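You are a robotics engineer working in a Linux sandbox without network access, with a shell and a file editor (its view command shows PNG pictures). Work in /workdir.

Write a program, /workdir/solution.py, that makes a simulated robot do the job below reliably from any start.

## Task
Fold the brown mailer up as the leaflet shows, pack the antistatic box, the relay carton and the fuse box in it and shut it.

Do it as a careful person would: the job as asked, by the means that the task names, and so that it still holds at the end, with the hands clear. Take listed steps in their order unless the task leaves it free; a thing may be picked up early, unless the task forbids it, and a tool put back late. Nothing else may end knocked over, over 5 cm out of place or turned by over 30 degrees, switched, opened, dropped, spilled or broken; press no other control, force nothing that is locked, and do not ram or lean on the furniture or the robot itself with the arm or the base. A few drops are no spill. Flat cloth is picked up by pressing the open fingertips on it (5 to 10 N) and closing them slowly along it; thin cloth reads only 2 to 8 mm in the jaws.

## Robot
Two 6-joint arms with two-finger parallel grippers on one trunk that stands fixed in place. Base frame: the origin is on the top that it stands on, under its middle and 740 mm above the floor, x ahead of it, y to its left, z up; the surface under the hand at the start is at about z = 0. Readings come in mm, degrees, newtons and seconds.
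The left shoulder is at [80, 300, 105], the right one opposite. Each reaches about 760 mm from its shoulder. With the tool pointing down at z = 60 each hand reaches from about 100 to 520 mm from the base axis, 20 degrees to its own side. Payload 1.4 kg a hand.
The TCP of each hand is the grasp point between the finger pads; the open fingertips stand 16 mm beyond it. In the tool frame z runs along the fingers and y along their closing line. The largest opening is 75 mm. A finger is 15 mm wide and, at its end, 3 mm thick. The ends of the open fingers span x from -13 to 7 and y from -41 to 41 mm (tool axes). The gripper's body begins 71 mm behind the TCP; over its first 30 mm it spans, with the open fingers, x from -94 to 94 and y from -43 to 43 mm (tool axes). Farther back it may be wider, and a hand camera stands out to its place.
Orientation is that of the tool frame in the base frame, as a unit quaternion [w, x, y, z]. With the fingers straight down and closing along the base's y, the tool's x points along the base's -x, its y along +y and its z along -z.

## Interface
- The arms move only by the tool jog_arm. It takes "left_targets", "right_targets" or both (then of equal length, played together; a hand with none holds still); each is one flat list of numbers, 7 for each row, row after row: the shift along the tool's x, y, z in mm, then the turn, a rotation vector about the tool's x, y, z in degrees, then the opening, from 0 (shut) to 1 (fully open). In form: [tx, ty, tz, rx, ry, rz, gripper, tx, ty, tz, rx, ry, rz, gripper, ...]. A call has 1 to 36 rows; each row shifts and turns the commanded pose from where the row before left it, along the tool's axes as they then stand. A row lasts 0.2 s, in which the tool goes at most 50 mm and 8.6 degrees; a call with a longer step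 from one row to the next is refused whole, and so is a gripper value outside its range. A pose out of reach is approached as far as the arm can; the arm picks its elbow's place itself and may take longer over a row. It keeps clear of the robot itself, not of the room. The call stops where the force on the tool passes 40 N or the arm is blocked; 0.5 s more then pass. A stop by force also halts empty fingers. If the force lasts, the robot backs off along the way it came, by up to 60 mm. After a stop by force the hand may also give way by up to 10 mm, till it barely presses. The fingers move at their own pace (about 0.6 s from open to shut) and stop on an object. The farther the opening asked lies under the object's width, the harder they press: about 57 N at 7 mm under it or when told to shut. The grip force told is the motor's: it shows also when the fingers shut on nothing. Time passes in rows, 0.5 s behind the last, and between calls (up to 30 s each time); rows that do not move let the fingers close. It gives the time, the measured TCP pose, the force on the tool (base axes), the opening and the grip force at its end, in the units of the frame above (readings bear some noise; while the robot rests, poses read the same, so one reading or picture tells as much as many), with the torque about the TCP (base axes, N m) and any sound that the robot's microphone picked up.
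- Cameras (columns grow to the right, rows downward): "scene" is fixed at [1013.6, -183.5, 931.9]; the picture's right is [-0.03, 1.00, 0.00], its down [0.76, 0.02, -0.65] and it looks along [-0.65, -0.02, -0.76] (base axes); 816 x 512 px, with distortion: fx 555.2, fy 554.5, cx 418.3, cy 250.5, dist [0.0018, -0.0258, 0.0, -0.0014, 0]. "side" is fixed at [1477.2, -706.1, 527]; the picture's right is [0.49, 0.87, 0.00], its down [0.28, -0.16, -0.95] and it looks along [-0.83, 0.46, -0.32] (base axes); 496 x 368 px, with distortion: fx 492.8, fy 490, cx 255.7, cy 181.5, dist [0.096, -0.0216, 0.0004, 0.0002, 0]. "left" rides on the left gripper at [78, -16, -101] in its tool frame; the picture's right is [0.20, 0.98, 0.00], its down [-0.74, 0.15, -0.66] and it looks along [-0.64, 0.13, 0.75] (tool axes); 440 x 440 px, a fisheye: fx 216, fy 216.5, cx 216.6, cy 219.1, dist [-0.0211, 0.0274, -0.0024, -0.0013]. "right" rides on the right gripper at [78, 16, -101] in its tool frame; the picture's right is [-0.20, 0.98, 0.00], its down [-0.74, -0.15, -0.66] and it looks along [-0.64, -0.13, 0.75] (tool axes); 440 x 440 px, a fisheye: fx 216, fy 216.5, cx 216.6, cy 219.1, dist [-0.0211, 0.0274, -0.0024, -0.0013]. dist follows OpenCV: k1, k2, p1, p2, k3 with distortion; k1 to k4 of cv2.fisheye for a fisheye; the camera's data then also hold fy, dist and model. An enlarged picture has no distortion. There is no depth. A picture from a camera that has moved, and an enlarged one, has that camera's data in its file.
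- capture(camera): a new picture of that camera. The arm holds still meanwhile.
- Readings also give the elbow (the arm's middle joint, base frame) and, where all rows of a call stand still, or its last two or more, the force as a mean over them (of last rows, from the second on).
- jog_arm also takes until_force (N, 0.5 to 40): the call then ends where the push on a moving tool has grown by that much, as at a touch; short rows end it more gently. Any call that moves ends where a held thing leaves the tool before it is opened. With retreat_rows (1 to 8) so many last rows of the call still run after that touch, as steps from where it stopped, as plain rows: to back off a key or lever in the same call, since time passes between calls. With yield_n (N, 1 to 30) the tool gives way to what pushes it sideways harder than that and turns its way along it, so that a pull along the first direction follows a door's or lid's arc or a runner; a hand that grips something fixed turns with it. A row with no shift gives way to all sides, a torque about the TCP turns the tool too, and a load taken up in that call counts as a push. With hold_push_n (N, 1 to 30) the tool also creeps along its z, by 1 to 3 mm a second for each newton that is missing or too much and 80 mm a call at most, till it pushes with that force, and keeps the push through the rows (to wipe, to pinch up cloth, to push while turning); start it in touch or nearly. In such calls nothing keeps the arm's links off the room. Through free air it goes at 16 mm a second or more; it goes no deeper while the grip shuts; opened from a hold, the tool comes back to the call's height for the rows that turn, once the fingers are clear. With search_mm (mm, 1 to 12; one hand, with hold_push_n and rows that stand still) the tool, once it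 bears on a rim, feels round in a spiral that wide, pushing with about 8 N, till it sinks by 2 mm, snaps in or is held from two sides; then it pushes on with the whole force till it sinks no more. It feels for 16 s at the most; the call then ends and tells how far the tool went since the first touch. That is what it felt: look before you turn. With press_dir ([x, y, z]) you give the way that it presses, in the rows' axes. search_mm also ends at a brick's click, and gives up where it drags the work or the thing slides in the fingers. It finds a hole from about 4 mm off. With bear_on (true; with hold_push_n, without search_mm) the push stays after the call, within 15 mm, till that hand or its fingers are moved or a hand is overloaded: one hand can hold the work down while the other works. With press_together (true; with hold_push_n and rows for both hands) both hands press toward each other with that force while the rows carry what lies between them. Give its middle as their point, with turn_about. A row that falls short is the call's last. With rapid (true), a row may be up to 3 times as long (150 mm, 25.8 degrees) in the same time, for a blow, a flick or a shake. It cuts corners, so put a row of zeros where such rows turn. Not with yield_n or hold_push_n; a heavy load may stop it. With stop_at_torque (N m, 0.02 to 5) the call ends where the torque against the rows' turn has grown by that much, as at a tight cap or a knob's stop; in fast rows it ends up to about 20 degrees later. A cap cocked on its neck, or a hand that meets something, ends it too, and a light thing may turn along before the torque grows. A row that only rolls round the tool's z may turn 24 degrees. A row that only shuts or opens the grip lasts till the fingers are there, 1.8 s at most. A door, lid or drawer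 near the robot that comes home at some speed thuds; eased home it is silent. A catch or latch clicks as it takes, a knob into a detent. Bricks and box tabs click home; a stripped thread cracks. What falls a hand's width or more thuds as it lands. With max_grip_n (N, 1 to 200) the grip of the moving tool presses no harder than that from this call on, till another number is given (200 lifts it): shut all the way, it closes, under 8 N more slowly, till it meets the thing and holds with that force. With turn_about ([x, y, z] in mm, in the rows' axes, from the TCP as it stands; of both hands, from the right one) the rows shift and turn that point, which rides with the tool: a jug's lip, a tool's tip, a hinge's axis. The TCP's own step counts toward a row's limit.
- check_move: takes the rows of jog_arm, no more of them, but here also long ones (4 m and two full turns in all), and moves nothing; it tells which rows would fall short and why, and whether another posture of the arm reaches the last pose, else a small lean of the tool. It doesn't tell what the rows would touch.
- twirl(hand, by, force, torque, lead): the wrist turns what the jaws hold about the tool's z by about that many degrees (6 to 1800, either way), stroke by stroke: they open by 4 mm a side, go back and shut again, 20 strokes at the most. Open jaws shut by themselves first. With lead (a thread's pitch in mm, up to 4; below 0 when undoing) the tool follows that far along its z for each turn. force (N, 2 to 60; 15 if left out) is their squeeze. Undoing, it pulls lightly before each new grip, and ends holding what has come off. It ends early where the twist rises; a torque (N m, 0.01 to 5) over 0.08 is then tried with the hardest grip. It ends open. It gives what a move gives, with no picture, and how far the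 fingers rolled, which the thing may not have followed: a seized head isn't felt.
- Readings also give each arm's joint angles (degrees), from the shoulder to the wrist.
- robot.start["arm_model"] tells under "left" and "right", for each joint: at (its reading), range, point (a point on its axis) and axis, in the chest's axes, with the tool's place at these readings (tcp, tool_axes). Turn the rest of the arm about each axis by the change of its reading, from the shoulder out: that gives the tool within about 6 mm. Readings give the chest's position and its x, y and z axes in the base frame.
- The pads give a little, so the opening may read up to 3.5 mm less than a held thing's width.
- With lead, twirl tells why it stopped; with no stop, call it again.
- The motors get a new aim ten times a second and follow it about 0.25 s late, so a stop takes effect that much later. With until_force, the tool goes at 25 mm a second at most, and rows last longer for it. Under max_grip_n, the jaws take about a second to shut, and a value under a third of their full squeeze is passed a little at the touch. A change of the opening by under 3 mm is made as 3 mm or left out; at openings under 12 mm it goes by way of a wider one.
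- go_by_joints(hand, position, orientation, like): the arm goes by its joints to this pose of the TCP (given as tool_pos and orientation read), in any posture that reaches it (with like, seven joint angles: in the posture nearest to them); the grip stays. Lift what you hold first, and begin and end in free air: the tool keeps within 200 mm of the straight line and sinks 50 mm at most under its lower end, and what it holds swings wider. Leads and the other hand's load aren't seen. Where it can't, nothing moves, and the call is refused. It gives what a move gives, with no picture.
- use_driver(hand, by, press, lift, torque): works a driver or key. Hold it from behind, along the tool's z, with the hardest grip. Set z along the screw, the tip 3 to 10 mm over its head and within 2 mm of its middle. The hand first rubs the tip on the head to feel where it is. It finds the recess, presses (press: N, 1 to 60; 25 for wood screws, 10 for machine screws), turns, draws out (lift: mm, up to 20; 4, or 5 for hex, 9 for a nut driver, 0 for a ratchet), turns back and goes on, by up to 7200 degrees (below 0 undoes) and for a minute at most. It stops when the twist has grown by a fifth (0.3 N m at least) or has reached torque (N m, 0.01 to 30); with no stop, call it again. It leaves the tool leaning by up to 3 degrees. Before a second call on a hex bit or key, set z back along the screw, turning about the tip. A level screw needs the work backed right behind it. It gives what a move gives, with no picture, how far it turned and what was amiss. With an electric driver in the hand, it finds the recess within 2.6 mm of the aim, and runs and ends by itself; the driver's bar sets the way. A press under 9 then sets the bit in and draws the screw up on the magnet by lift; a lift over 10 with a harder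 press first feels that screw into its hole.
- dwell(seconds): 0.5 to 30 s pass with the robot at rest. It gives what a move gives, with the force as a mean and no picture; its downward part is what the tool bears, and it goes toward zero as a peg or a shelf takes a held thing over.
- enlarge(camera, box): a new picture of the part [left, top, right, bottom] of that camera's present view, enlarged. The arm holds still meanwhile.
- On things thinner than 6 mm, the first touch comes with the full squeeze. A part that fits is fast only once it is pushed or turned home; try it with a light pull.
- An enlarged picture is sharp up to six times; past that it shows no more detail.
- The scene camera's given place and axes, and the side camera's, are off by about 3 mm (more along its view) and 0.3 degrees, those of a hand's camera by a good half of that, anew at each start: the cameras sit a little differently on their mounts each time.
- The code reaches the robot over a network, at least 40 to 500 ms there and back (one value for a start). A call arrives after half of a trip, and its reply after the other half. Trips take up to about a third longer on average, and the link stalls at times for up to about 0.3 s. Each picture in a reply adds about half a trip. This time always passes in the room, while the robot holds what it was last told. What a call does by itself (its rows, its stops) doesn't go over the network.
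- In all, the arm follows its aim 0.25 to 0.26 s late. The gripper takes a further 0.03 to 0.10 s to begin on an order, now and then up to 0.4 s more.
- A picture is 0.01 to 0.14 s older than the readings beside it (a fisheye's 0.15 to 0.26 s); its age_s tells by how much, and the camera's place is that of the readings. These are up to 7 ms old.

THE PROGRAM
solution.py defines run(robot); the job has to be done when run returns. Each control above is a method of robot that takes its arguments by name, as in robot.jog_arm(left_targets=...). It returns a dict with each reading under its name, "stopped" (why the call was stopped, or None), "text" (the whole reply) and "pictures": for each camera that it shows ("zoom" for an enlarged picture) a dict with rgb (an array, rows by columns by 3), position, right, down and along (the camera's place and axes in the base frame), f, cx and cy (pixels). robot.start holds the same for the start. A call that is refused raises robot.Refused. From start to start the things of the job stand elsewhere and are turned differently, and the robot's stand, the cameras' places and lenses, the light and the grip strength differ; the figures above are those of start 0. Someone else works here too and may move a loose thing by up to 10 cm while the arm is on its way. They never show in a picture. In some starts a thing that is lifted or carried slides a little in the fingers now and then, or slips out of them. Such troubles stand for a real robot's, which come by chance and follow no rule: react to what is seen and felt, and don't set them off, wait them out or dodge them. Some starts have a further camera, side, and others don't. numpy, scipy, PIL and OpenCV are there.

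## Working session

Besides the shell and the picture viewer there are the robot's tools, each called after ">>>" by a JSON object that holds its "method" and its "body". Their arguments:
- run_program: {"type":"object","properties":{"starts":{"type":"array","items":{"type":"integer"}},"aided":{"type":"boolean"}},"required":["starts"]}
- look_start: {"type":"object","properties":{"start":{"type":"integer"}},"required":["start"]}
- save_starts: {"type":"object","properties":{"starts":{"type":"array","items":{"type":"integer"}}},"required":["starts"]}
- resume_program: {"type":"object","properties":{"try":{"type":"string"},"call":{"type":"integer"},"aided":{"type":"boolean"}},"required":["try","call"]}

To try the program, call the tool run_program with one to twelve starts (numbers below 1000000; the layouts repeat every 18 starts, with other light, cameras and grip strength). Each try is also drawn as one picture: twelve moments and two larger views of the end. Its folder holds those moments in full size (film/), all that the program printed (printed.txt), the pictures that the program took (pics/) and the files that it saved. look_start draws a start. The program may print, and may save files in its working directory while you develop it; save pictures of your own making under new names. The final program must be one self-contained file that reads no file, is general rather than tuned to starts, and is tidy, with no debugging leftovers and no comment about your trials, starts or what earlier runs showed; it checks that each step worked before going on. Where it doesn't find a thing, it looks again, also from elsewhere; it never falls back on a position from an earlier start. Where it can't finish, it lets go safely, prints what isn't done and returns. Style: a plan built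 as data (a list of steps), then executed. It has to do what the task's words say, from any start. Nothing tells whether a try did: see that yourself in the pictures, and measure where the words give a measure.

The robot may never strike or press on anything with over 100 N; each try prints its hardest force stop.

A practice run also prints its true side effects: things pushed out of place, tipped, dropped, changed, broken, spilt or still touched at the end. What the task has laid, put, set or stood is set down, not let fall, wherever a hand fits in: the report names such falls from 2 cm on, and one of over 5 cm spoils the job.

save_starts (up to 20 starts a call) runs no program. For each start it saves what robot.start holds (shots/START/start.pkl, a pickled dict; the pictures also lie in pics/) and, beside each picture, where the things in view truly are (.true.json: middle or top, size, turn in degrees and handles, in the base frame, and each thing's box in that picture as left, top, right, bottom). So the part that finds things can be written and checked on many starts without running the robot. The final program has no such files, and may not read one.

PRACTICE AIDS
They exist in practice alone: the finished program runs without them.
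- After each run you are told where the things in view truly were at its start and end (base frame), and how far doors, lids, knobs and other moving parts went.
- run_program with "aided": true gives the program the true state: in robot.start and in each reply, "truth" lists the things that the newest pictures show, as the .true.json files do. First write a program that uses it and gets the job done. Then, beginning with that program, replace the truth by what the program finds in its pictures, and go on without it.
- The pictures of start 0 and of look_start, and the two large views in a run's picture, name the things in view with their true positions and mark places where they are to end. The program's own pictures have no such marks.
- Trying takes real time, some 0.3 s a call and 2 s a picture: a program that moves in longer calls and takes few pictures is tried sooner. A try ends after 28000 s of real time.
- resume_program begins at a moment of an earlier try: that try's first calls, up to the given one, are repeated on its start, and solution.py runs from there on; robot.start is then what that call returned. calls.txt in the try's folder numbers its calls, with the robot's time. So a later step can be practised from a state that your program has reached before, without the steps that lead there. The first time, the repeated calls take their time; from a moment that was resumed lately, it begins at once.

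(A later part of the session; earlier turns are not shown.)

```bash
cd /workdir && cat src/fold.py
```

```text
from hand import *


# ---------------------------------------------------------------- folding
# A crease keeps a little over half of the angle that it was bent to, so every panel is bent well past its place.

LEANING = -15        # the lid's angle while its flaps are creased: leaning back, the wings swing clear of the side walls


def pry(hand, edge, out, width, camera, angle):
    """Raise a flat flap: one fingertip pins it at its crease, the other takes its edge, and the hand tips over.

    Both fingertips are first pressed down alike; from the pose that this gives, the whole press is moved to the pinning one.
    If that one then stands off the crease, the hand rests on the other and sets it down anew."""
    edge, out, camera = (np.array([*v, 0.0]) for v in (edge, out, camera))
    R = axes(-UP, camera)
    side = -np.sign(R[:, 1] @ out)

    def pinning(p, turn, opening, which=side, **options):
        return hand.way(at(p, rot(np.cross(out, UP) * turn) @ R, finger(which, opening)), **options)

    pin, wide, press = edge - (width - 0.5) * out + 3 * UP, min(75, width + 9), -20 * UP
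    hand.reach(pinning(pin + 100 * UP, -2, wide, grip=wide, straight=False), pinning(pin + 9 * UP, -2, wide))
    hand.go(pinning(pin, -2, wide), pinning(pin, -2, wide, force=press), speed=50, still=1)
    for tries_left in (2, 1, 0):
        for _ in range(2):           # twice, since play in the wrist takes up part of the first
            level = hand.local(hand.arm.true())
            hand.go(hand.way(level, force=press, tip=finger(side, width - 6)), still=1)
            hand.job.note("pry down", hand)
        R, opening = level[:3, :3], hand.grip(width - 16, 11, 6)
        hand.job.note("pry shut", hand)
        amiss = opening + 3 - width
        if abs(amiss) < 2.2 or not tries_left:
            break
        opening = hand.grip(min(opening + 4, 75))
        foot, wider = hand.tip(finger(-side, opening)), min(opening - amiss, 75)
        resting = lambda turn, opening: pinning(foot, turn, opening, -side, grip=opening, force=0.6 * press, tip=finger(-side, opening))
        hand.go(resting(0, opening), resting(-6, opening), speed=50, still=1)
        hand.job.note("pry rest", hand)
        hand.go(resting(-6, wider), speed=50, still=3)
        hand.job.note("pry step", hand)
        hand.go(pinning(foot, 0, wider, -side, force=press), speed=50, still=1)
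    tip = finger(side, opening)
    pin = hand.tip(tip)
    for turn in (12, angle + 2):
        hand.go(pinning(pin, turn, opening, force=0.9 * press, tip=tip), speed=60, turn=30)
        hand.job.note(f"pry {turn}", hand)
    hand.go(pinning(pin, angle + 2, opening, grip=min(opening + 4, 75), force=0.2 * press, tip=tip), still=1)
    hand.grip(75, 200, 3)
    pin[2] = 3
    hand.go(pinning(pin + 7 * UP, angle, opening), pinning(pin + 47 * UP - 7 * out, angle, opening),
            pinning(pin + 107 * UP - 7 * out, 0, opening), speed=120)


def raise_back(hand, holder, angles):
    """Pinch the raised wing, roll lid and back wall over the base, and bend the lid back on the return."""
    def pinch(wing, back=0, lid=0, x=140, gap=0):
        return frame("wing+", {"back": back, "lid": lid, "wing+": wing}) @ pose((x, 200, 1.5 + gap), axes((-1, 0, 0), (0, -1, 0)))

    first, wing = angles["back"], angles["wing" + hand.side]
    holder.hold((170, -10, 3), lean(0, 35, 90), 19, 0)
    if first < 20:
        R = pinch(52)[:3, :3]
        edge = apply(frame("wing+", {"wing+": wing}), (155.4, 200, 1.5)) + 10 * R[:, 1] * np.sign(R[2, 1])
        scoop = lambda depth: pose(edge + (depth - 16) * R[:, 2], R)
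        hand.reach(hand.way(pose(70 * UP) @ scoop(-20), 38, straight=False), hand.way(scoop(-12)))
        hand.go(hand.way(scoop(17)), speed=50)
        hand.go(hand.way(pinch(40, x=154, gap=10)), hand.way(pinch(55, x=154, gap=15)), hand.way(pinch(55, gap=8)), hand.way(pinch(55)), speed=40)
    else:
        hand.reach(hand.way(pinch(wing, first, angles["lid"], 215), 55, straight=False), hand.way(pinch(wing, first, angles["lid"])))
    if hand.grip(0, 200, 5) < 1:
        raise Failed("the wing is not in the fingers")
    hand.job.note("pinch", hand)
    rolled = lambda back, **options: hand.way(pinch(np.interp(back, (15, 90, 150, 170), (55, 5, -15, -25)), back), **options)
    for backs in ((15, 30, 45), (60, 75, 90), (105, 120, 135), (150, 160, 170)):
        if backs[-1] > first:
            hand.go(*[rolled(back) for back in backs if back > first], speed=80, turn=30)
            hand.job.note(f"roll {backs[-1]}", hand)
    for force in (18, 22, 25, 28, 28):
        hand.go(rolled(170, force=-force * UP), speed=60, still=8)
        hand.job.note("press", hand)
        if hand.tip()[2] < 32:
            break
    hand.go(rolled(165), Way(pose(110 * UP) @ rolled(170).T), speed=80)
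    for back, lid, angle in ((120, 10, -5), (100, 0, 0), (90, -20, 15), (90, -40, 25), (90, -60, 40), (85, -30, 20)):
        hand.go(hand.way(pinch(angle, back, lid)), speed=80, turn=30)
        hand.job.note(f"back {back} {lid}", hand)
    hand.grip(38, rows=3)
    hand.go(Way(hand.arm.true() @ pose((0, 0, -70))))
    holder.lift()


def raise_front(hand, holder):
    """Slip the fingertips under the front wall's edge and push it over along its arc."""
    def on_wall(angle, radius, inward=0.0, onward=0.0, up=0, **options):
        share = np.clip((angle - 30) / 60, 0, 1)
        out, on = np.array([0, -cos(angle), sin(angle)]), np.array([0, sin(angle), cos(angle)])
        R = lean(-30 + 30 * share, 45 - 10 * share, -5 + 5 * share)
        return hand.to(np.array([28, -66.6, 1.5 + up]) + radius * out, R, force=onward * on - inward * out, **options)

    def where():
        _, y, z = hand.tip() - (0, -66.6, 1.5)
        return np.degrees(np.arctan2(z, -y)), np.hypot(y, z)

    holder.hold((45, 27, 3), lean(0, 32, 0), 19, 30)
    hand.reach(on_wall(0, 86, up=90, grip=0, straight=False), on_wall(0, 86, up=1))
    hand.go(on_wall(1, 68), on_wall(1, 66, 4, 1), speed=40, still=1)
    angle, extra = 0, 1.5
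    for _ in range(20):
        before, (angle, radius) = angle, where()
        aim, extra = 12 + 1.1 * angle, np.clip(extra + 0.2 * (8 - angle + before), 0, 7)
        if aim > 145:
            hand.go(on_wall(152, 55, 3, 20), speed=50, still=12)
            hand.job.note("press", hand)
            break
        radius = max(55, min(radius, 68) - 3 * (aim > 45))
        hand.go(on_wall(aim, radius, 4 * np.clip((70 - aim) / 30, 0, 1), 1.5 + 0.03 * aim + extra), speed=50)
        hand.job.note(f"front {aim:.0f}", hand)
    hand.go(*[on_wall(a, 55) for a in (140, 110, 80) if a < angle + 15], on_wall(70, 115), speed=80)
    holder.lift()


def fold_ear(hand, wall, wall_angle, first, last):
    """Sweep an ear from angle `first` round into the box, and on to angle `last`."""
    ear, end = wall + " ear+", 1 if wall == "back" else -1
    keys = ({-20: (-3, 62, 44, 28), 45: (-5, 58, 60, 31), 135: (-8, 56, 65, 32)} if wall == "back" else
            {-60: (0, 15, 110, 36), 0: (0, 25, 120, 36), 135: (15, 35, 135, 34)})
    grips = {-38: (60, 20), -20: (54, 17), 0: (48, 14), 20: (46, 8), 35: (46, 5)} if wall == "back" else {0: (46, 5)}

    def behind(angle, out=0, off=0, push=0.0, up=0, **options):
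        (toward, tilt, camera, height), (radius, gap) = between(angle, keys), between(angle, grips)
        F = frame(ear, {wall: wall_angle, ear: angle})
        p = apply(F, (105 + radius + out, end * (66.6 + height), -gap - off)) + up * UP
        return hand.to(p, lean(toward, tilt, camera), force=push * F[:3, 2], **options)

    if wall == "back" and first < 40:
        hand.go(behind(max(first, -15), 48, -15, up=60, grip=0, straight=False), behind(first, 34, -9), behind(first, 6, 11), speed=120)
    else:
        hand.go(behind(first, 0, 12, up=80 - 35 * (wall == "back"), grip=0, straight=False), behind(first, 0, 12), speed=120)
    hand.go(behind(first), speed=60)
    for angles in ((-30, -20, -10, 0), (20, 35, 50), (70, 90, 110), (130, 150, last)):
        ways = [behind(a, push=1.5) for a in angles if a > first]
        if ways:
            hand.go(*ways, speed=60)
            hand.job.note(f"{wall} ear {angles[-1]}", hand)
    hand.go(behind(145), behind(120), behind(90), behind(65, 0, 3), behind(55, 29, 7, up=15), speed=100)
    hand.lift()


def hold_front(hand, angle):
    """Pinch the front wall, stand it upright and press on it. Left to lean, it would let a side wall pass upright."""
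    def pinch(angle, back=0, **options):
        T = frame("front", {"front": angle}) @ at((65, -109, 1.5), axes((-sin(30), cos(30), 0), (1, 0, 0)))
        return hand.way(T @ pose((0, 0, -back)), **options)

    angle = max(angle, 78)
    hand.reach(pinch(angle, 70, grip=56, straight=False), pinch(angle, 32))
    hand.reach(pinch(angle), speed=80)
    if hand.grip(0, 200, 5) < 1:
        raise Failed("the front wall is not in the fingers")
    hand.job.note("wall pinch", hand)
    hand.go(pinch(angle, force=-5 * UP), pinch(89.5, force=-8 * UP), pinch(89.5, force=-16 * UP), speed=50, still=1)
    hand.job.note("wall held", hand)


def at_side(hand, x, z, tilt, opening=0, force=(0, 0), **options):
    """A way that puts the outer fingertip at (x, z) of the side wall's middle."""
    return hand.to((x, -6, z), lean(0, tilt, 90), opening, np.array([force[0], 0, force[1]]), finger(-1, opening), **options)


def round_side(hand, angle, radius, tilt, opening=0):
    return at_side(hand, 108 + radius * cos(angle), 1.5 + radius * sin(angle), tilt, opening, (-sin(angle), cos(angle)))


def raise_side(hand, overhangs):
    """Slip the fingertips under the end of a side panel, which is pried up or overhangs the table, and stand it up."""
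    low = -14 if overhangs else 4
    hand.reach(at_side(hand, 266, 70, 44, straight=False), at_side(hand, 260 + 6 * overhangs, low + 3, 44), within=1.2)
    hand.go(at_side(hand, 250, low, 44), at_side(hand, 241, low, 45, force=(-1, -1)), at_side(hand, 231, 16, 55, force=(-1, 0)),
            at_side(hand, 217, 22, 58, force=(-1, 0)), speed=40)
    hand.job.note("in", hand)
    for angle, tilt in ((18, 58), (28, 66), (40, 72), (55, 70), (75, 64), (95, 58)):
        x, _, z = hand.tip()
        hand.go(round_side(hand, angle, max(106, np.hypot(x - 108, z) - 5), tilt), speed=70)
        hand.job.note(f"raise {angle}", hand)
    hand.go(at_side(hand, 135, 105, 62), at_side(hand, 195, 90, 70), at_side(hand, 225, 130, 55), speed=120)


def roll_side(hand):
    """Take the side panel between the fingers and roll its inner wall over, pressing close to the wall's top so that this bends first."""
    hand.go(at_side(hand, 235, 95, 70, 32, straight=False), at_side(hand, 190, 62, 72, 32), speed=140, still=2)
    hand.go(*[round_side(hand, angle, 86, tilt, 32) for angle, tilt in ((52, 72), (70, 68), (86, 65), (100, 62))], speed=60, still=1)
    hand.job.note("again", hand)
    where = lambda: hand.tip(finger(-1, 32))[0]
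    x = np.clip(where() - 3, 88, 100)
    hand.go(at_side(hand, x + 3, 86, 62, 32, (-3, -2)), at_side(hand, x - 3, 81, 47, 32, (-4, -5)), speed=50)
    hand.job.note("over 81", hand)
    for ease in (0, 1, 2):
        for step, z, tilt, inward, down in ((-4, 76, 40, 2.5, 7), (-1, 69, 34, 1, 8), (0, 58, 27, 0.7, 9), (-6, 45, 14, 1, 7)):
            x = np.clip(where() + step, 72, 96)
            hand.go(at_side(hand, x, z, tilt, 32, (ease - inward, -down)), speed=50)
            hand.job.note(f"over {z}", hand)
        if hand.lag()[2] < 12:
            break
        hand.go(at_side(hand, x + 9, 80, 40, 32), speed=50, still=2)
    else:
        hand.go(at_side(hand, 135, 105, 55, 32), at_side(hand, 225, 130, 55, 32), speed=80)
        raise Failed("the inner wall doesn't go down")
    x = np.clip(where() + 8, 80, 90)
    hand.go(*[at_side(hand, x + step, z, tilt, 32, (-3, -5)) for step, z, tilt in ((0, 32, 5), (0, 24, 0), (2, 18, -6))], speed=40)
    hand.job.note("in", hand)


def lock_side(hand):
    """Pinch the double wall and draw it down over the slots, then press on its top until the tabs click."""
    if hand.grip(0, 200, 4) < 5:
        raise Failed("the double wall is not in the fingers")
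    hand.go(at_side(hand, 104, 26, 0), speed=40)
    for attempt in range(3):
        hand.job.note("shut", hand)
        if hand.arm.opening < 9.6:
            break
        hand.grip(0 if attempt % 2 else max(0.8, hand.arm.opening - 9), 200, 3)
    width = hand.arm.opening
    for less in (1.5, 2.0, 2.6):
        hand.grip(max(width - less, 0))
        if hand.arm.squeeze < 24:
            break
    opening, squeeze = hand.arm.grip, min(hand.arm.squeeze, 22)
    hand.go(at_side(hand, 104 - opening / 2, hand.tip()[2] - 2, 0, opening, (0, -squeeze)),
            at_side(hand, 104 - opening / 2, 12, 0, opening, (0, -1.25 * squeeze)), speed=25, still=2)
    hand.job.note("down", hand)
    middle = hand.tip()[0]
    hand.ease()
    hand.go(hand.to((middle, -6, 14), lean(0, 0, 90), 24), still=3)
    hand.go(hand.to((middle - 3, -6, 100), lean(0, 0, 90)))
    hand.grip(0, rows=2)
    top = lambda z, force: hand.to((middle - 0.5, -6, z), lean(0, 0, 90), force=-force * UP)
    hand.reach(top(80, 0))
    for force in (22, 30):
        if hand.rig.heard.count("click") < 2:
            hand.go(top(71, 0 if force < 30 else 22), top(71, force), speed=40, still=3)
            hand.job.note("top", hand)
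    hand.lift()


def crease_tuck(hand, lid):
    """Pinch the tuck flap at its end and bend it forward; its spring is what will hold the lid shut."""
    def pinch(angle, lid=LEANING, x=73, **options):
        return hand.way(frame("tuck", {"back": 89, "lid": lid, "tuck": angle}) @ at((x, 298, 1.5), axes((-1, 0, 0), (0, -1, 0))), **options)

    first = hand.job.angles["tuck"]
    hindered = max(hand.job.angles["wing+"], hand.job.angles["wing-"]) > 60         # creased wings stand in its way
    last = 106 if hindered else np.interp(first, (30, 45, 60), (130, 146, 138))
    hand.reach(pinch(first, lid, 160, grip=55, straight=False), pinch(first, lid), within=2)
    hand.grip(0, 200, 5)
    hand.job.note("pinch", hand)
    if lid > -8:
        hand.go(*[pinch(first, angle) for angle in (*np.arange(lid - 15, -30, -15), -35, LEANING)], speed=100)
    for angle in (30, 60, 90, min(last, 112), last):
        if angle > first:
            hand.go(pinch(max(angle - 15, first)), pinch(angle), speed=100)
            hand.job.note(f"tuck {angle}", hand)
    hand.go(pinch(min(last, 115)), pinch(100), pinch(85), pinch(66, LEANING if lid < -8 else 0), speed=100)
    hand.grip(30, rows=3)
    hand.go(Way(hand.arm.true() @ pose((0, 0, -70))))


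def start_wing(hand, lid):
    """Pinch a wing from above and start its crease; merely pushed, a flat wing would take the lid along."""
    def pinch(angle, lid=LEANING, up=0, **options):
        T = frame("wing+", {"back": 89, "lid": lid, "wing+": angle}) @ at((136, 220, 1.5), axes((-cos(72), -sin(72), 0), (-1, 0, 0)))
        return hand.way(T @ pose((0, 0, -up)), **options)

    first = hand.job.angles["wing" + hand.side]
    hand.reach(pinch(first, lid, 50, grip=40, straight=False), pinch(first, lid), within=2)
    hand.grip(0, 200, 5)
    hand.job.note("pinch", hand)
    hand.go(pinch(first, LEANING if lid < -8 else -35), pinch(25), pinch(48), pinch(70), speed=80, still=1)
    hand.job.note("start", hand)
    hand.go(pinch(52), pinch(35), speed=80)
    hand.grip(24, rows=3)
    hand.go(pinch(35, up=50))


def crease_wing(hand, lid):
    """Sweep a wing on with one finger while the other passes behind the lid, then pinch the two together."""
    first = hand.job.angles["wing" + hand.side]
    if first < 25 or lid > -6:
        start_wing(hand, lid)
        first, lid = 33, LEANING
    F, R = frame("lid", {"back": 89, "lid": lid + 2}), axes((-cos(20), -sin(20), 0), (0, -1, 0))
    tip = finger(np.sign(R[2, 1]), 66)

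    def behind(angle, gap=3, radius=45, push=0, up=0, **options):
        normal = np.array([-sin(angle), 0, cos(angle)])
        p = np.array([97 + radius * cos(angle), 190 + up, 1.5 + radius * sin(angle)]) - gap * normal
        return hand.way(F @ at(p, R, tip), 66, F[:3, :3] @ normal * push, tip, **options)

    hand.go(behind(15, 20, 115, up=40, straight=False), behind(first - 10, 20, 75), behind(first, 12), still=1)
    for angles in ((35, 45), (60, 75), (90, 105), (120, 135)):
        ways = [behind(a, push=2) for a in angles if a > first]
        if ways:
            hand.go(*ways, speed=60)
            hand.job.note(f"wing {angles[-1]}", hand)
    hand.go(behind(135))
    hand.grip(9, 200, 5)
    hand.job.note("pinch", hand)
    hand.grip(66, rows=3)
    hand.go(behind(110), behind(90, 10), behind(70, 20, 60), behind(30, 20, 85), speed=100)


def shut_lid(hand, holder, first, spring):
    """Span the corner of lid and tuck flap with the fingers, squeeze it sharp, swing it into the box and press the lid home."""
    def corner(lid, tuck, out=0, wider=0, down=0.0, onward=0.0):
        F = frame("lid", {"back": 89, "lid": lid})
        a = apply(F, (5, np.interp(tuck, (75, 105), (226.5, 233.5)), 0))
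        b = apply(frame("tuck", {"back": 89, "lid": lid, "tuck": tuck}), (5, 300.5, 0))
        inward, side = unit(np.cross((1, 0, 0), b - a)), np.array([1.0, 0, 0])
        inward *= np.sign(inward @ ((a + b) / 2 - apply(F, (5, 263.5, 1.5))))
        R = axes(inward * cos(60) - side * sin(60), inward * sin(60) + side * cos(60))
        return hand.to((a + b) / 2 - out * inward, R, min(75, np.linalg.norm(b - a) + wider), onward * F[:3, 2] - down * UP, EDGE)

    above, forward = corner(first, spring, 15, 20), np.clip(first + 20, 23, 34)      # leaning forward, the lid resists the fold
    hand.reach(Way(pose(hand.world()[:3, :3] @ (125, 0, 65)) @ above.T, 75, straight=False), Way(pose(45 * UP) @ above.T), above, within=2)
    for lid in (first, *[a for a in (-5, 10, forward + 3) if a > first]):
        hand.go(corner(lid, spring, -2, 10, onward=1.2 * (lid > first)), speed=50)
    hand.job.note("lid", hand)
    for tuck, down, wider in ((spring, 0, 0), (max(76, spring + 5), 2, 0), (89, 3, 0), (103, 3.5, -2), (117, 4, -4), (120, 4, -7)):
        hand.follow(corner(forward, tuck, 0, wider, down, 0.6), 0.7)
        hand.job.note(f"fold {tuck:.0f}", hand)
    if hand.lag()[2] < -4:
        raise Failed("the finger has slipped off the tuck flap")
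    for lid in ((forward + 43) / 2, 43):
        hand.follow(corner(lid, 120, 0, -9, 3, 0.6), 0.3)
        hand.job.note(f"lid {lid:.0f}", hand)
    hand.arm.trim *= 0.5         # from here on a wing would meet the holding fingers, and a hard push would slide the box
    hand.go(corner(43, 120, 0, -9, 2.5, 0.6))
    T = holder.arm.true()
    holder.go(Way(T), Way(pose(holder.world()[:3, :3] @ (60, 0, 35)) @ T), speed=120)
    for lid, down, gain in ((52, 2, 0), (61, 1.3, 0.15), (70, 0.5, 0.4)):
        hand.follow(corner(lid, 120, 0, -9, down, 0.6), gain)
        hand.job.note(f"lid {lid}", hand)
    start, level = hand.local(hand.arm.fk(hand.arm.goal)), pose(R=lean(0, 55, 0))
    rear = lambda opening: finger(np.sign(start[1, 1]), opening - 3, 7)
    p = apply(start, rear(hand.arm.grip))
    for opening, share in ((38, 0.3), (52, 0.6), (70, 1)):
        hand.follow(hand.to(p, blend(start, level, share)[:3, :3], opening, -0.5 * UP, rear(opening)), 0.3)
        hand.job.note(f"open {opening}", hand)
    for z in (90, 80, 71):
        hand.follow(hand.to([*p[:2], z], level[:3, :3], 70, -2 * UP, rear(70)), 0.6)
        hand.job.note(f"down {z}", hand)
    hand.go(hand.to([*p[:2], 70], level[:3, :3], 70, -10 * UP, rear(70)), still=3)
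    hand.lift(150)


def press_lid(hand):
    """Press the lid home, when its tuck flap is in the box."""
    hand.hold((5, -45, 72), lean(0, 40, 90), 12, 0)
    hand.lift(150)
```

```bash
cd /workdir && cat src/core.py src/hand.py
```

```text
import re
from functools import partial
from itertools import product
import numpy as np, cv2
from scipy.spatial.transform import Rotation
from scipy.optimize import least_squares
from scipy.ndimage import gaussian_filter1d

HANDS = ("left", "right")
UP = np.array([0.0, 0.0, 1.0])
TIP = np.array([1.5, 0.0, 16.0])             # end of the shut fingers, tool axes
JOINTS = [0, 1, 3, 4, 5, 6]                  # the readings that belong to real joints
STIFFNESS = np.array([80, 80, 80, 10, 10, 10.0])       # N m / rad
STICTION = np.array([0.16, 0.17, 0.25, 0.24, 0.22, 0.18])   # degrees that a joint trails
MARGIN = np.array([[2, 56, 20, 2, 9, 2.0], [2, 2, 2, 2, 9, 2.0]])     # degrees kept from the joints' ends
TRUNK = [(0 * UP, 70 * UP, 55), (0 * UP, 700 * UP, 25)]


def sin(a): return np.sin(np.radians(a))
def cos(a): return np.cos(np.radians(a))
def unit(v): return np.asarray(v, float) / np.linalg.norm(v)
def wrap(a): return (a + 180) % 360 - 180
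def rot(v): return cv2.Rodrigues(np.radians(np.asarray(v, float)))[0]
def rotvec(R): return np.degrees(Rotation.from_matrix(R).as_rotvec())
def apply(T, P): return np.asarray(P, float) @ T[:3, :3].T + T[:3, 3]
def inv(T): return pose(-T[:3, :3].T @ T[:3, 3], T[:3, :3].T)
def place(x, y, yaw): return pose((x, y, 0), rot([0, 0, yaw]))
def bearing(v): return np.degrees(np.arctan2(v[1], v[0]))
def heading(T): return bearing(T[:3, 0])


def pose(p=(0, 0, 0), R=None):
    T = np.eye(4)
    T[:3, 3] = p
    if R is not None:
        T[:3, :3] = R
    return T


def blend(A, B, s):
    turn = rotvec(A[:3, :3].T @ B[:3, :3])
    return pose(A[:3, 3] + s * (B[:3, 3] - A[:3, 3]), A[:3, :3] @ rot(s * turn))


def axes(z, x):
    z = unit(z)
    x = unit(np.asarray(x, float) - np.dot(x, z) * z)
    return np.c_[x, np.cross(z, x), z]


def lean(toward, tilt, camera):
    """Tool axes: fingers down, camera at azimuth `camera`, then the wrist tilted to azimuth `toward`."""
    return rot(np.array([-sin(toward), cos(toward), 0]) * tilt) @ axes(-UP, (cos(camera), sin(camera), 0))


def at(p, R, tip=TIP):
    """The tool pose with axes R that puts the tool's point `tip` at p."""
    return pose(np.asarray(p, float) - R @ tip, R)


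def to_segment(points, a, b):
    """Distances of points from the segment a-b."""
    share = np.clip((points - a) @ (b - a) / ((b - a) @ (b - a) + 1e-9), 0, 1)
    return np.linalg.norm(points - a - share[..., None] * (b - a), axis=-1)


class Failed(Exception):
    """A step did not work."""


class Way:
    """A point of a path: true tool pose, opening (mm), and a force to be put on the point `tip`."""

    def __init__(self, T=None, grip=None, force=None, tip=TIP, straight=True):
        self.T, self.grip, self.force, self.tip, self.straight = T, grip, force, tip, straight


class Arm:
    def __init__(self, name, model, reading):
        self.name = name
        self.zero = np.array(model["at"])[JOINTS]
        self.limits = np.array(model["range"], float)[JOINTS]
        self.points = np.array(model["point"])[JOINTS] + [0, 0, 105]
        self.axes = np.array([unit(a) for a in np.array(model["axis"])[JOINTS]])
        u, _, v = np.linalg.svd(np.array(model["tool_axes"]).T)
        self.tool = pose(np.array(model["tcp"]) + [0, 0, 105], u @ v)
        self.offset = np.zeros(6)            # true joint angles less the readings
        self.trim = np.zeros(6)
        self.read(reading)
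        self.grip = min(75.0, self.opening)
        self.restart()
        self.adrift = False

    def read(self, r):
        w, x, y, z = r[self.name + "_orientation"]
        self.measured = pose(r[self.name + "_tool_pos"], Rotation.from_quat([x, y, z, w]).as_matrix())
        self.q = np.array(r[self.name + "_joint angles"])[JOINTS]
        self.opening = r[self.name + "_opening"]
        self.squeeze = r[self.name + "_finger_force"]

    def restart(self):
        """The robot has dropped its aim and goes on from where it stands."""
        self.command, self.adrift = self.measured, True
        self.goal, self.bend, self.drag = self.q + self.offset, np.zeros(6), np.zeros(6)

    def recover(self):
        """At rest in free air: after a stop, learn from where the arm stands what the robot now aims at."""
        if self.adrift:
            self.command = self.fk(self.q + self.drag) @ inv(self.fk(self.q)) @ self.measured
            self.trim, self.adrift = np.zeros(6), False

    def correct(self, offset):
        self.goal, self.offset = self.goal - self.offset + offset, offset

    def chain(self, q):
        R, t, points, turn_axes = np.eye(3), np.zeros(3), [], []
        for p, a, angle in zip(self.points, self.axes, q - self.zero):
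            points.append(R @ p + t)
            turn_axes.append(R @ a)
            Q = rot(a * angle)
            t, R = t + R @ (p - Q @ p), R @ Q
        return pose(t, R) @ self.tool, np.array(points), np.array(turn_axes)

    def fk(self, q):
        return self.chain(q)[0]

    def ik(self, T, q=None, tip=TIP):
        """True joint angles for pose T; at a joint's end the tip's place goes before the tool's turn."""
        low, high = self.limits[:, 0] + self.offset + MARGIN[0], self.limits[:, 1] + self.offset - MARGIN[1]
        q = np.clip(self.goal if q is None else q, low, high)
        for _ in range(60):
            F, P, A = self.chain(q)
            x = apply(F, tip)
            error = np.r_[apply(T, tip) - x, 40 * np.radians(rotvec(T[:3, :3] @ F[:3, :3].T))]
            J = np.vstack([np.cross(A, x - P).T, 40 * A.T])
            for _ in range(2):
                step = np.degrees(np.linalg.solve(J.T @ J + 4 * np.eye(6), J.T @ error))
                held = ((q <= low) & (step < 0)) | ((q >= high) & (step > 0))
                if not held.any():
                    break
                J[:, held] = 0
            q = np.clip(q + step * min(1, 20 / (np.abs(step).max() + 1e-9)), low, high)
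            if np.abs(step).max() < 0.005:
                break
        return q

    def links(self, q):
        """The arm as capsules (end, end, radius): foot, upper arm, then forearm, wrist and gripper."""
        T, P, A = self.chain(q)
        side = 18 if self.name == "right" else -18
        gripper = [((-44, 0, -95), (-44, 0, -150), 33), ((-78, -48, -78), (-78, 48, -78), 20), ((-10, -48, -78), (-10, 48, -78), 20),
                   ((86, side, -110), (-15, 0, -135), 18), ((86, side, -102), (86, side, -116), 22)]
        return [(P[0] * (1, 1, 0), P[0] * (1, 1, 0) + 110 * UP, 52), (P[1], P[2], 36), (P[2], P[3], 42),
                (P[4] - 55 * A[4], P[4] + 35 * A[4], 36)] + [(apply(T, a), apply(T, b), r) for a, b, r in gripper]

    def clearance(self, q):
        """How far (mm) wrist and gripper keep from the arm's own foot and upper arm and from the trunk."""
        links = self.links(q)
        points = np.array([(a, (a + b) / 2, b) for a, b, _ in links[3:]])
        radii = np.array([[r] for _, _, r in links[3:]])
        return min((to_segment(points, a, b) - radii - r).min() for a, b, r in links[:2] + TRUNK)

    def miss(self, q, T):
        """How far joint angles q leave the tool from pose T, in millimetres and degrees together."""
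        D = inv(T) @ self.fk(q)
        return np.linalg.norm(apply(D, TIP) - TIP) + np.linalg.norm(rotvec(D[:3, :3]))

    def posture(self, T, tip=TIP):
        """Joint angles for pose T, found without regard to where the arm is."""
        turn, sense = bearing(T[:3, 3] - self.points[0]), self.axes[0, 2]
        camera = T[:3, 0] - T[2, 0] * (T[:3, 2] - UP) / (T[2, 2] - 1 - 1e-6)
        return self.ik(T, np.array([sense * turn, 15, 70, 60, 90, sense * wrap(180 + turn - bearing(camera))]), tip)

    def solve(self, T, clear=22):
        """Joint angles that reach T clear of the robot itself; None if there are none."""
        q = self.posture(T)
        return q if self.miss(q, T) < 1.5 and self.clearance(q) > clear else None

    def true(self):
        return self.fk(self.q + self.offset) @ inv(self.fk(self.q)) @ self.measured

    def tip(self, tip=TIP):
        return apply(self.true(), tip)

    def yielding(self, q, force, tip):
        """How far the soft joints give when the point `tip` presses with `force`."""
        if force is None:
            return np.zeros(6)
        T, P, A = self.chain(q)
        return np.degrees(np.cross(A, apply(T, tip) - P) @ np.asarray(force, float) / 1000 / STIFFNESS)

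    def pull(self, gain, limit):
        """Trim the aim by a share of what the joints lag."""
        self.trim = np.clip(self.trim + gain * (self.goal - self.offset - self.q), -limit, limit)

    def aim(self):
        """What the arm was last told: true joint angles, their give under the force wanted, and the opening."""
        return self.goal, self.bend, self.grip

    def leg(self, aim, way):
        """The stretch from `aim` to `way`: a function of 0..1 that gives aims."""
        first, start, grip = aim
        knots, end = [first], start
        if way.T is not None and way.straight:
            shift, A = pose(way.tip), self.fk(first)
            count = int(max(np.linalg.norm(way.T[:3, 3] - A[:3, 3]) / 25, np.linalg.norm(rotvec(A[:3, :3].T @ way.T[:3, :3])) / 12)) + 1
            for i in range(1, count + 1):
                knots.append(self.ik(blend(A @ shift, way.T @ shift, i / count) @ inv(shift), knots[-1], way.tip))
        elif way.T is not None:
            last = min((self.ik(way.T, first, way.tip), self.posture(way.T, way.tip)), key=lambda q: self.miss(q, way.T))
            heights = [apply(self.fk(q), TIP)[2] for q in (first, last)]
            for s in np.linspace(0, 1, 7)[1:]:
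                q = first + s * (last - first)
                sag = np.interp(s, (0, 1), heights) - apply(self.fk(q), TIP)[2]
                knots.append(self.ik(pose(sag * UP) @ self.fk(q), q) if sag > 1 else q)
        if way.T is not None or way.force is not None:
            end = self.yielding(knots[-1], way.force, way.tip)
        places, grip = np.linspace(0, 1, len(knots)), grip if way.grip is None else way.grip
        return lambda s: (np.array([np.interp(s, places, joint) for joint in np.transpose(knots)]), start + s * (end - start), grip)

    def row(self, q, bend, grip):
        """The jog row that takes the arm on to the true joint angles q, allowing for give and friction."""
        self.drag = np.clip(self.drag + 0.5 * (q - self.goal), -STICTION, STICTION)
        self.goal, self.bend, self.grip = q, bend, grip
        target = q + bend + self.drag + self.trim - self.offset
        target = self.fk(np.clip(target, self.limits[:, 0] + 0.5, self.limits[:, 1] - 0.5))
        step = inv(self.command) @ target
        step = blend(np.eye(4), step, 1 / max(1, np.linalg.norm(step[:3, 3]) / 49, np.linalg.norm(rotvec(step[:3, :3])) / 8.5))
        self.command = self.command @ step
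        return [*step[:3, 3], *rotvec(step[:3, :3]), grip / 75]


class Rig:
    """Moves the two arms through true poses."""

    def __init__(self, robot):
        self.robot, self.heard = robot, ""
        self.arm = {h: Arm(h, robot.start["arm_model"][h], robot.start) for h in HANDS}

    def move(self, speed=200, turn=36, still=0, squeeze=None, **paths):
        """Lead each named hand along its list of Ways, both in step, then wait `still` rows.

        The move is taken up again where card has sprung out of the fingers, and more gently where a press was too hard."""
        aims = self.aims(paths, speed, turn, still)
        for _ in range(6):
            stopped, aims = self.play(aims, squeeze)
            if not stopped:
                return
            hard = [h for h in HANDS if re.search(rf"\({h} hand\): the (force|arm was blocked)", stopped) and np.abs(aims[h][0][1]).max() > 2.5]
            if not hard and "left the tool" not in stopped:
                break
            for h, arm in self.arm.items():
                rest = [(q, bend * (0.75 if h in hard else 1), grip) for q, bend, grip in aims[h]]
                q, bend, grip = rest[0]
                aims[h] = [(arm.goal + s * (q - arm.goal), s * bend, grip) for s in (0.2, 0.4, 0.6, 0.8)] + rest
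        raise Failed("the arm stopped: " + stopped)

    def aims(self, paths, speed, turn, still):
        """For each hand, its aims at every row of the move."""
        aims, marks = {h: [self.arm[h].aim()] for h in paths}, np.linspace(0, 1, 25)
        for i in range(max(map(len, paths.values()))):
            legs = {h: self.arm[h].leg(aims[h][-1], path[i] if i < len(path) else Way()) for h, path in paths.items()}
            time = np.full(24, 1e-3)
            for h, leg in legs.items():
                angles = [sum(leg(s)[:2]) for s in marks]
                poses = [self.arm[h].fk(q) for q in angles]
                steps = [inv(A) @ B for A, B in zip(poses, poses[1:])]
                time = np.max([time, [np.linalg.norm(D[:3, 3]) / speed for D in steps],
                               [np.linalg.norm(rotvec(D[:3, :3])) / turn for D in steps],
                               np.abs(np.diff(angles, axis=0)).max(1) / 70], axis=0)
            time = np.r_[0, np.cumsum(time)]
            for s in np.interp(np.linspace(0, time[-1], int(np.ceil(time[-1] / 0.19)) + 1)[1:], time, marks):
                for h, leg in legs.items():
                    aims[h].append(leg(s))
        return {h: each[1:] + each[-1:] * still for h, each in aims.items()}

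    def play(self, aims, squeeze):
        """Send the aims as rows. Returns why the robot stopped, if it did, and both hands' aims from there on."""
        count = max(map(len, aims.values()))
        for first in range(0, count, 36):
            before = {h: (self.arm[h].command, *self.arm[h].aim()) for h in aims}
            options = {h + "_targets": [float(x) for aim in each[first:first + 36] for x in self.arm[h].row(*aim)] for h, each in aims.items()}
            if squeeze is not None:
                options["max_grip_n"] = squeeze
            try:
                reply = self.robot.jog_arm(**options)
            except self.robot.Refused as refusal:
                for h, state in before.items():
                    self.arm[h].command, self.arm[h].goal, self.arm[h].bend, self.arm[h].grip = state
                raise Failed(f"the move was refused: {refusal}")
            for arm in self.arm.values():
                arm.read(reply)
            self.heard += reply["text"].partition("heard:")[2].partition("\n")[0]
            if reply["stopped"]:
                row = re.search(r"row (\d+)", reply["stopped"])
                done = min(first + (int(row[1]) - 1 if row else 0), count - 1)
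                rest = {h: aims.get(h, [arm.aim()] * count)[done:] for h, arm in self.arm.items()}
                for arm in self.arm.values():
                    arm.restart()
                return reply["stopped"], rest
            for h, short in re.findall(r"(left|right) hand out of reach.*?short by (\d+)", reply["text"]):
                self.arm[h].adrift = True
                if int(short) > 8:
                    raise Failed(f"the {h} hand can't reach")
        return None, {}

    def settle(self, *hands, within=1.2):
        """In free air: trim the aim until the hands stand where they should."""
        for h in hands:
            self.arm[h].recover()
        for _ in range(3):
            off = [h for h in hands if np.linalg.norm(self.arm[h].tip() - apply(self.arm[h].fk(self.arm[h].goal), TIP)) > within]
            if not off:
                return
            for h in off:
                self.arm[h].pull(0.8, 1)
            self.move(still=1, **{h: [Way()] for h in off})
from track import *


# ---------------------------------------------------------------- a hand at the mailer

EDGE = np.array([7.0, 0.0, 16.0])            # the corner of the fingertips on the camera's side


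def finger(side, opening, x=1.5):
    """The tip of one finger, in tool axes."""
    return np.array([x, side * (opening / 2 + 1.5), 16.0])


def between(x, keys):
    """Interpolate a table {x: values}."""
    return [np.interp(x, list(keys), column) for column in zip(*keys.values())]


class Hand:
    """A hand whose poses are given in the mailer's frame as for the left hand; the right hand mirrors them."""

    def __init__(self, job, name):
        self.job, self.rig, self.name, self.arm = job, job.rig, name, job.rig.arm[name]
        self.sign = 1 if name == "left" else -1
        self.side = "+" if name == "left" else "-"

    def world(self):
        return self.job.M @ np.diag([self.sign, 1, 1, 1.0])

    def way(self, T, grip=None, force=None, tip=TIP, straight=True):
        flip = np.array([1, self.sign, 1, 1.0])
        return Way(self.world() @ T * flip, grip, None if force is None else self.world()[:3, :3] @ force, tip * flip[:3], straight)

    def to(self, p, R, grip=None, force=None, tip=TIP, straight=True):
        return self.way(at(p, R, tip), grip, force, tip, straight)

    def local(self, T):
        return np.linalg.inv(self.world()) @ T * [1, self.sign, 1, 1.0]

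    def tip(self, tip=TIP):
        return apply(self.local(self.arm.true()), tip)

    def lag(self):
        """How far the fingertips stand from their goal."""
        return self.tip() - apply(self.local(self.arm.fk(self.arm.goal)), TIP)

    def go(self, *ways, **options):
        self.rig.move(**{self.name: ways}, **options)

    def reach(self, *ways, within=1.5, **options):
        """Go through free air and come to stand exactly."""
        self.go(*ways, still=1, **options)
        self.rig.settle(self.name, within=within)

    def follow(self, way, gain):
        """Go to `way` against whatever holds the hand back."""
        self.go(way, speed=50, still=1)
        self.arm.pull(gain, 9)

    def grip(self, opening, squeeze=None, rows=4):
        self.go(Way(grip=opening), still=rows, squeeze=squeeze)
        return self.arm.opening

    def hold(self, p, R, force, opening, tip=TIP):
        """Press the mailer down at p with the fingertips."""
        p = np.array(p, float)
        self.reach(self.to([*p[:2], 115], R, opening, None, tip, False), self.to(p + 10 * UP, R, tip=tip), within=2)
        self.go(self.to(p, R, tip=tip), self.to(p, R, None, -force * UP, tip), speed=70, still=1)

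    def ease(self):
        """Stop pressing and stay there."""
        self.arm.trim = np.zeros(6)
        self.go(Way(self.arm.true()), speed=100)

    def lift(self, height=115, opening=None):
        """Ease off, open the fingers if asked to, and rise straight up."""
        T = self.arm.true()
        self.ease()
        if opening:
            self.grip(opening, 200, 3)
        self.go(Way(pose(max(height - self.arm.tip()[2], 0) * UP) @ T), speed=140)

    def home(self, farther=0):
        """The pose from which the hand's camera looks at the mailer."""
        return self.to([205 + farther, -25, 170 + farther / 2], lean(0, 45, 90), 75, straight=False)
```

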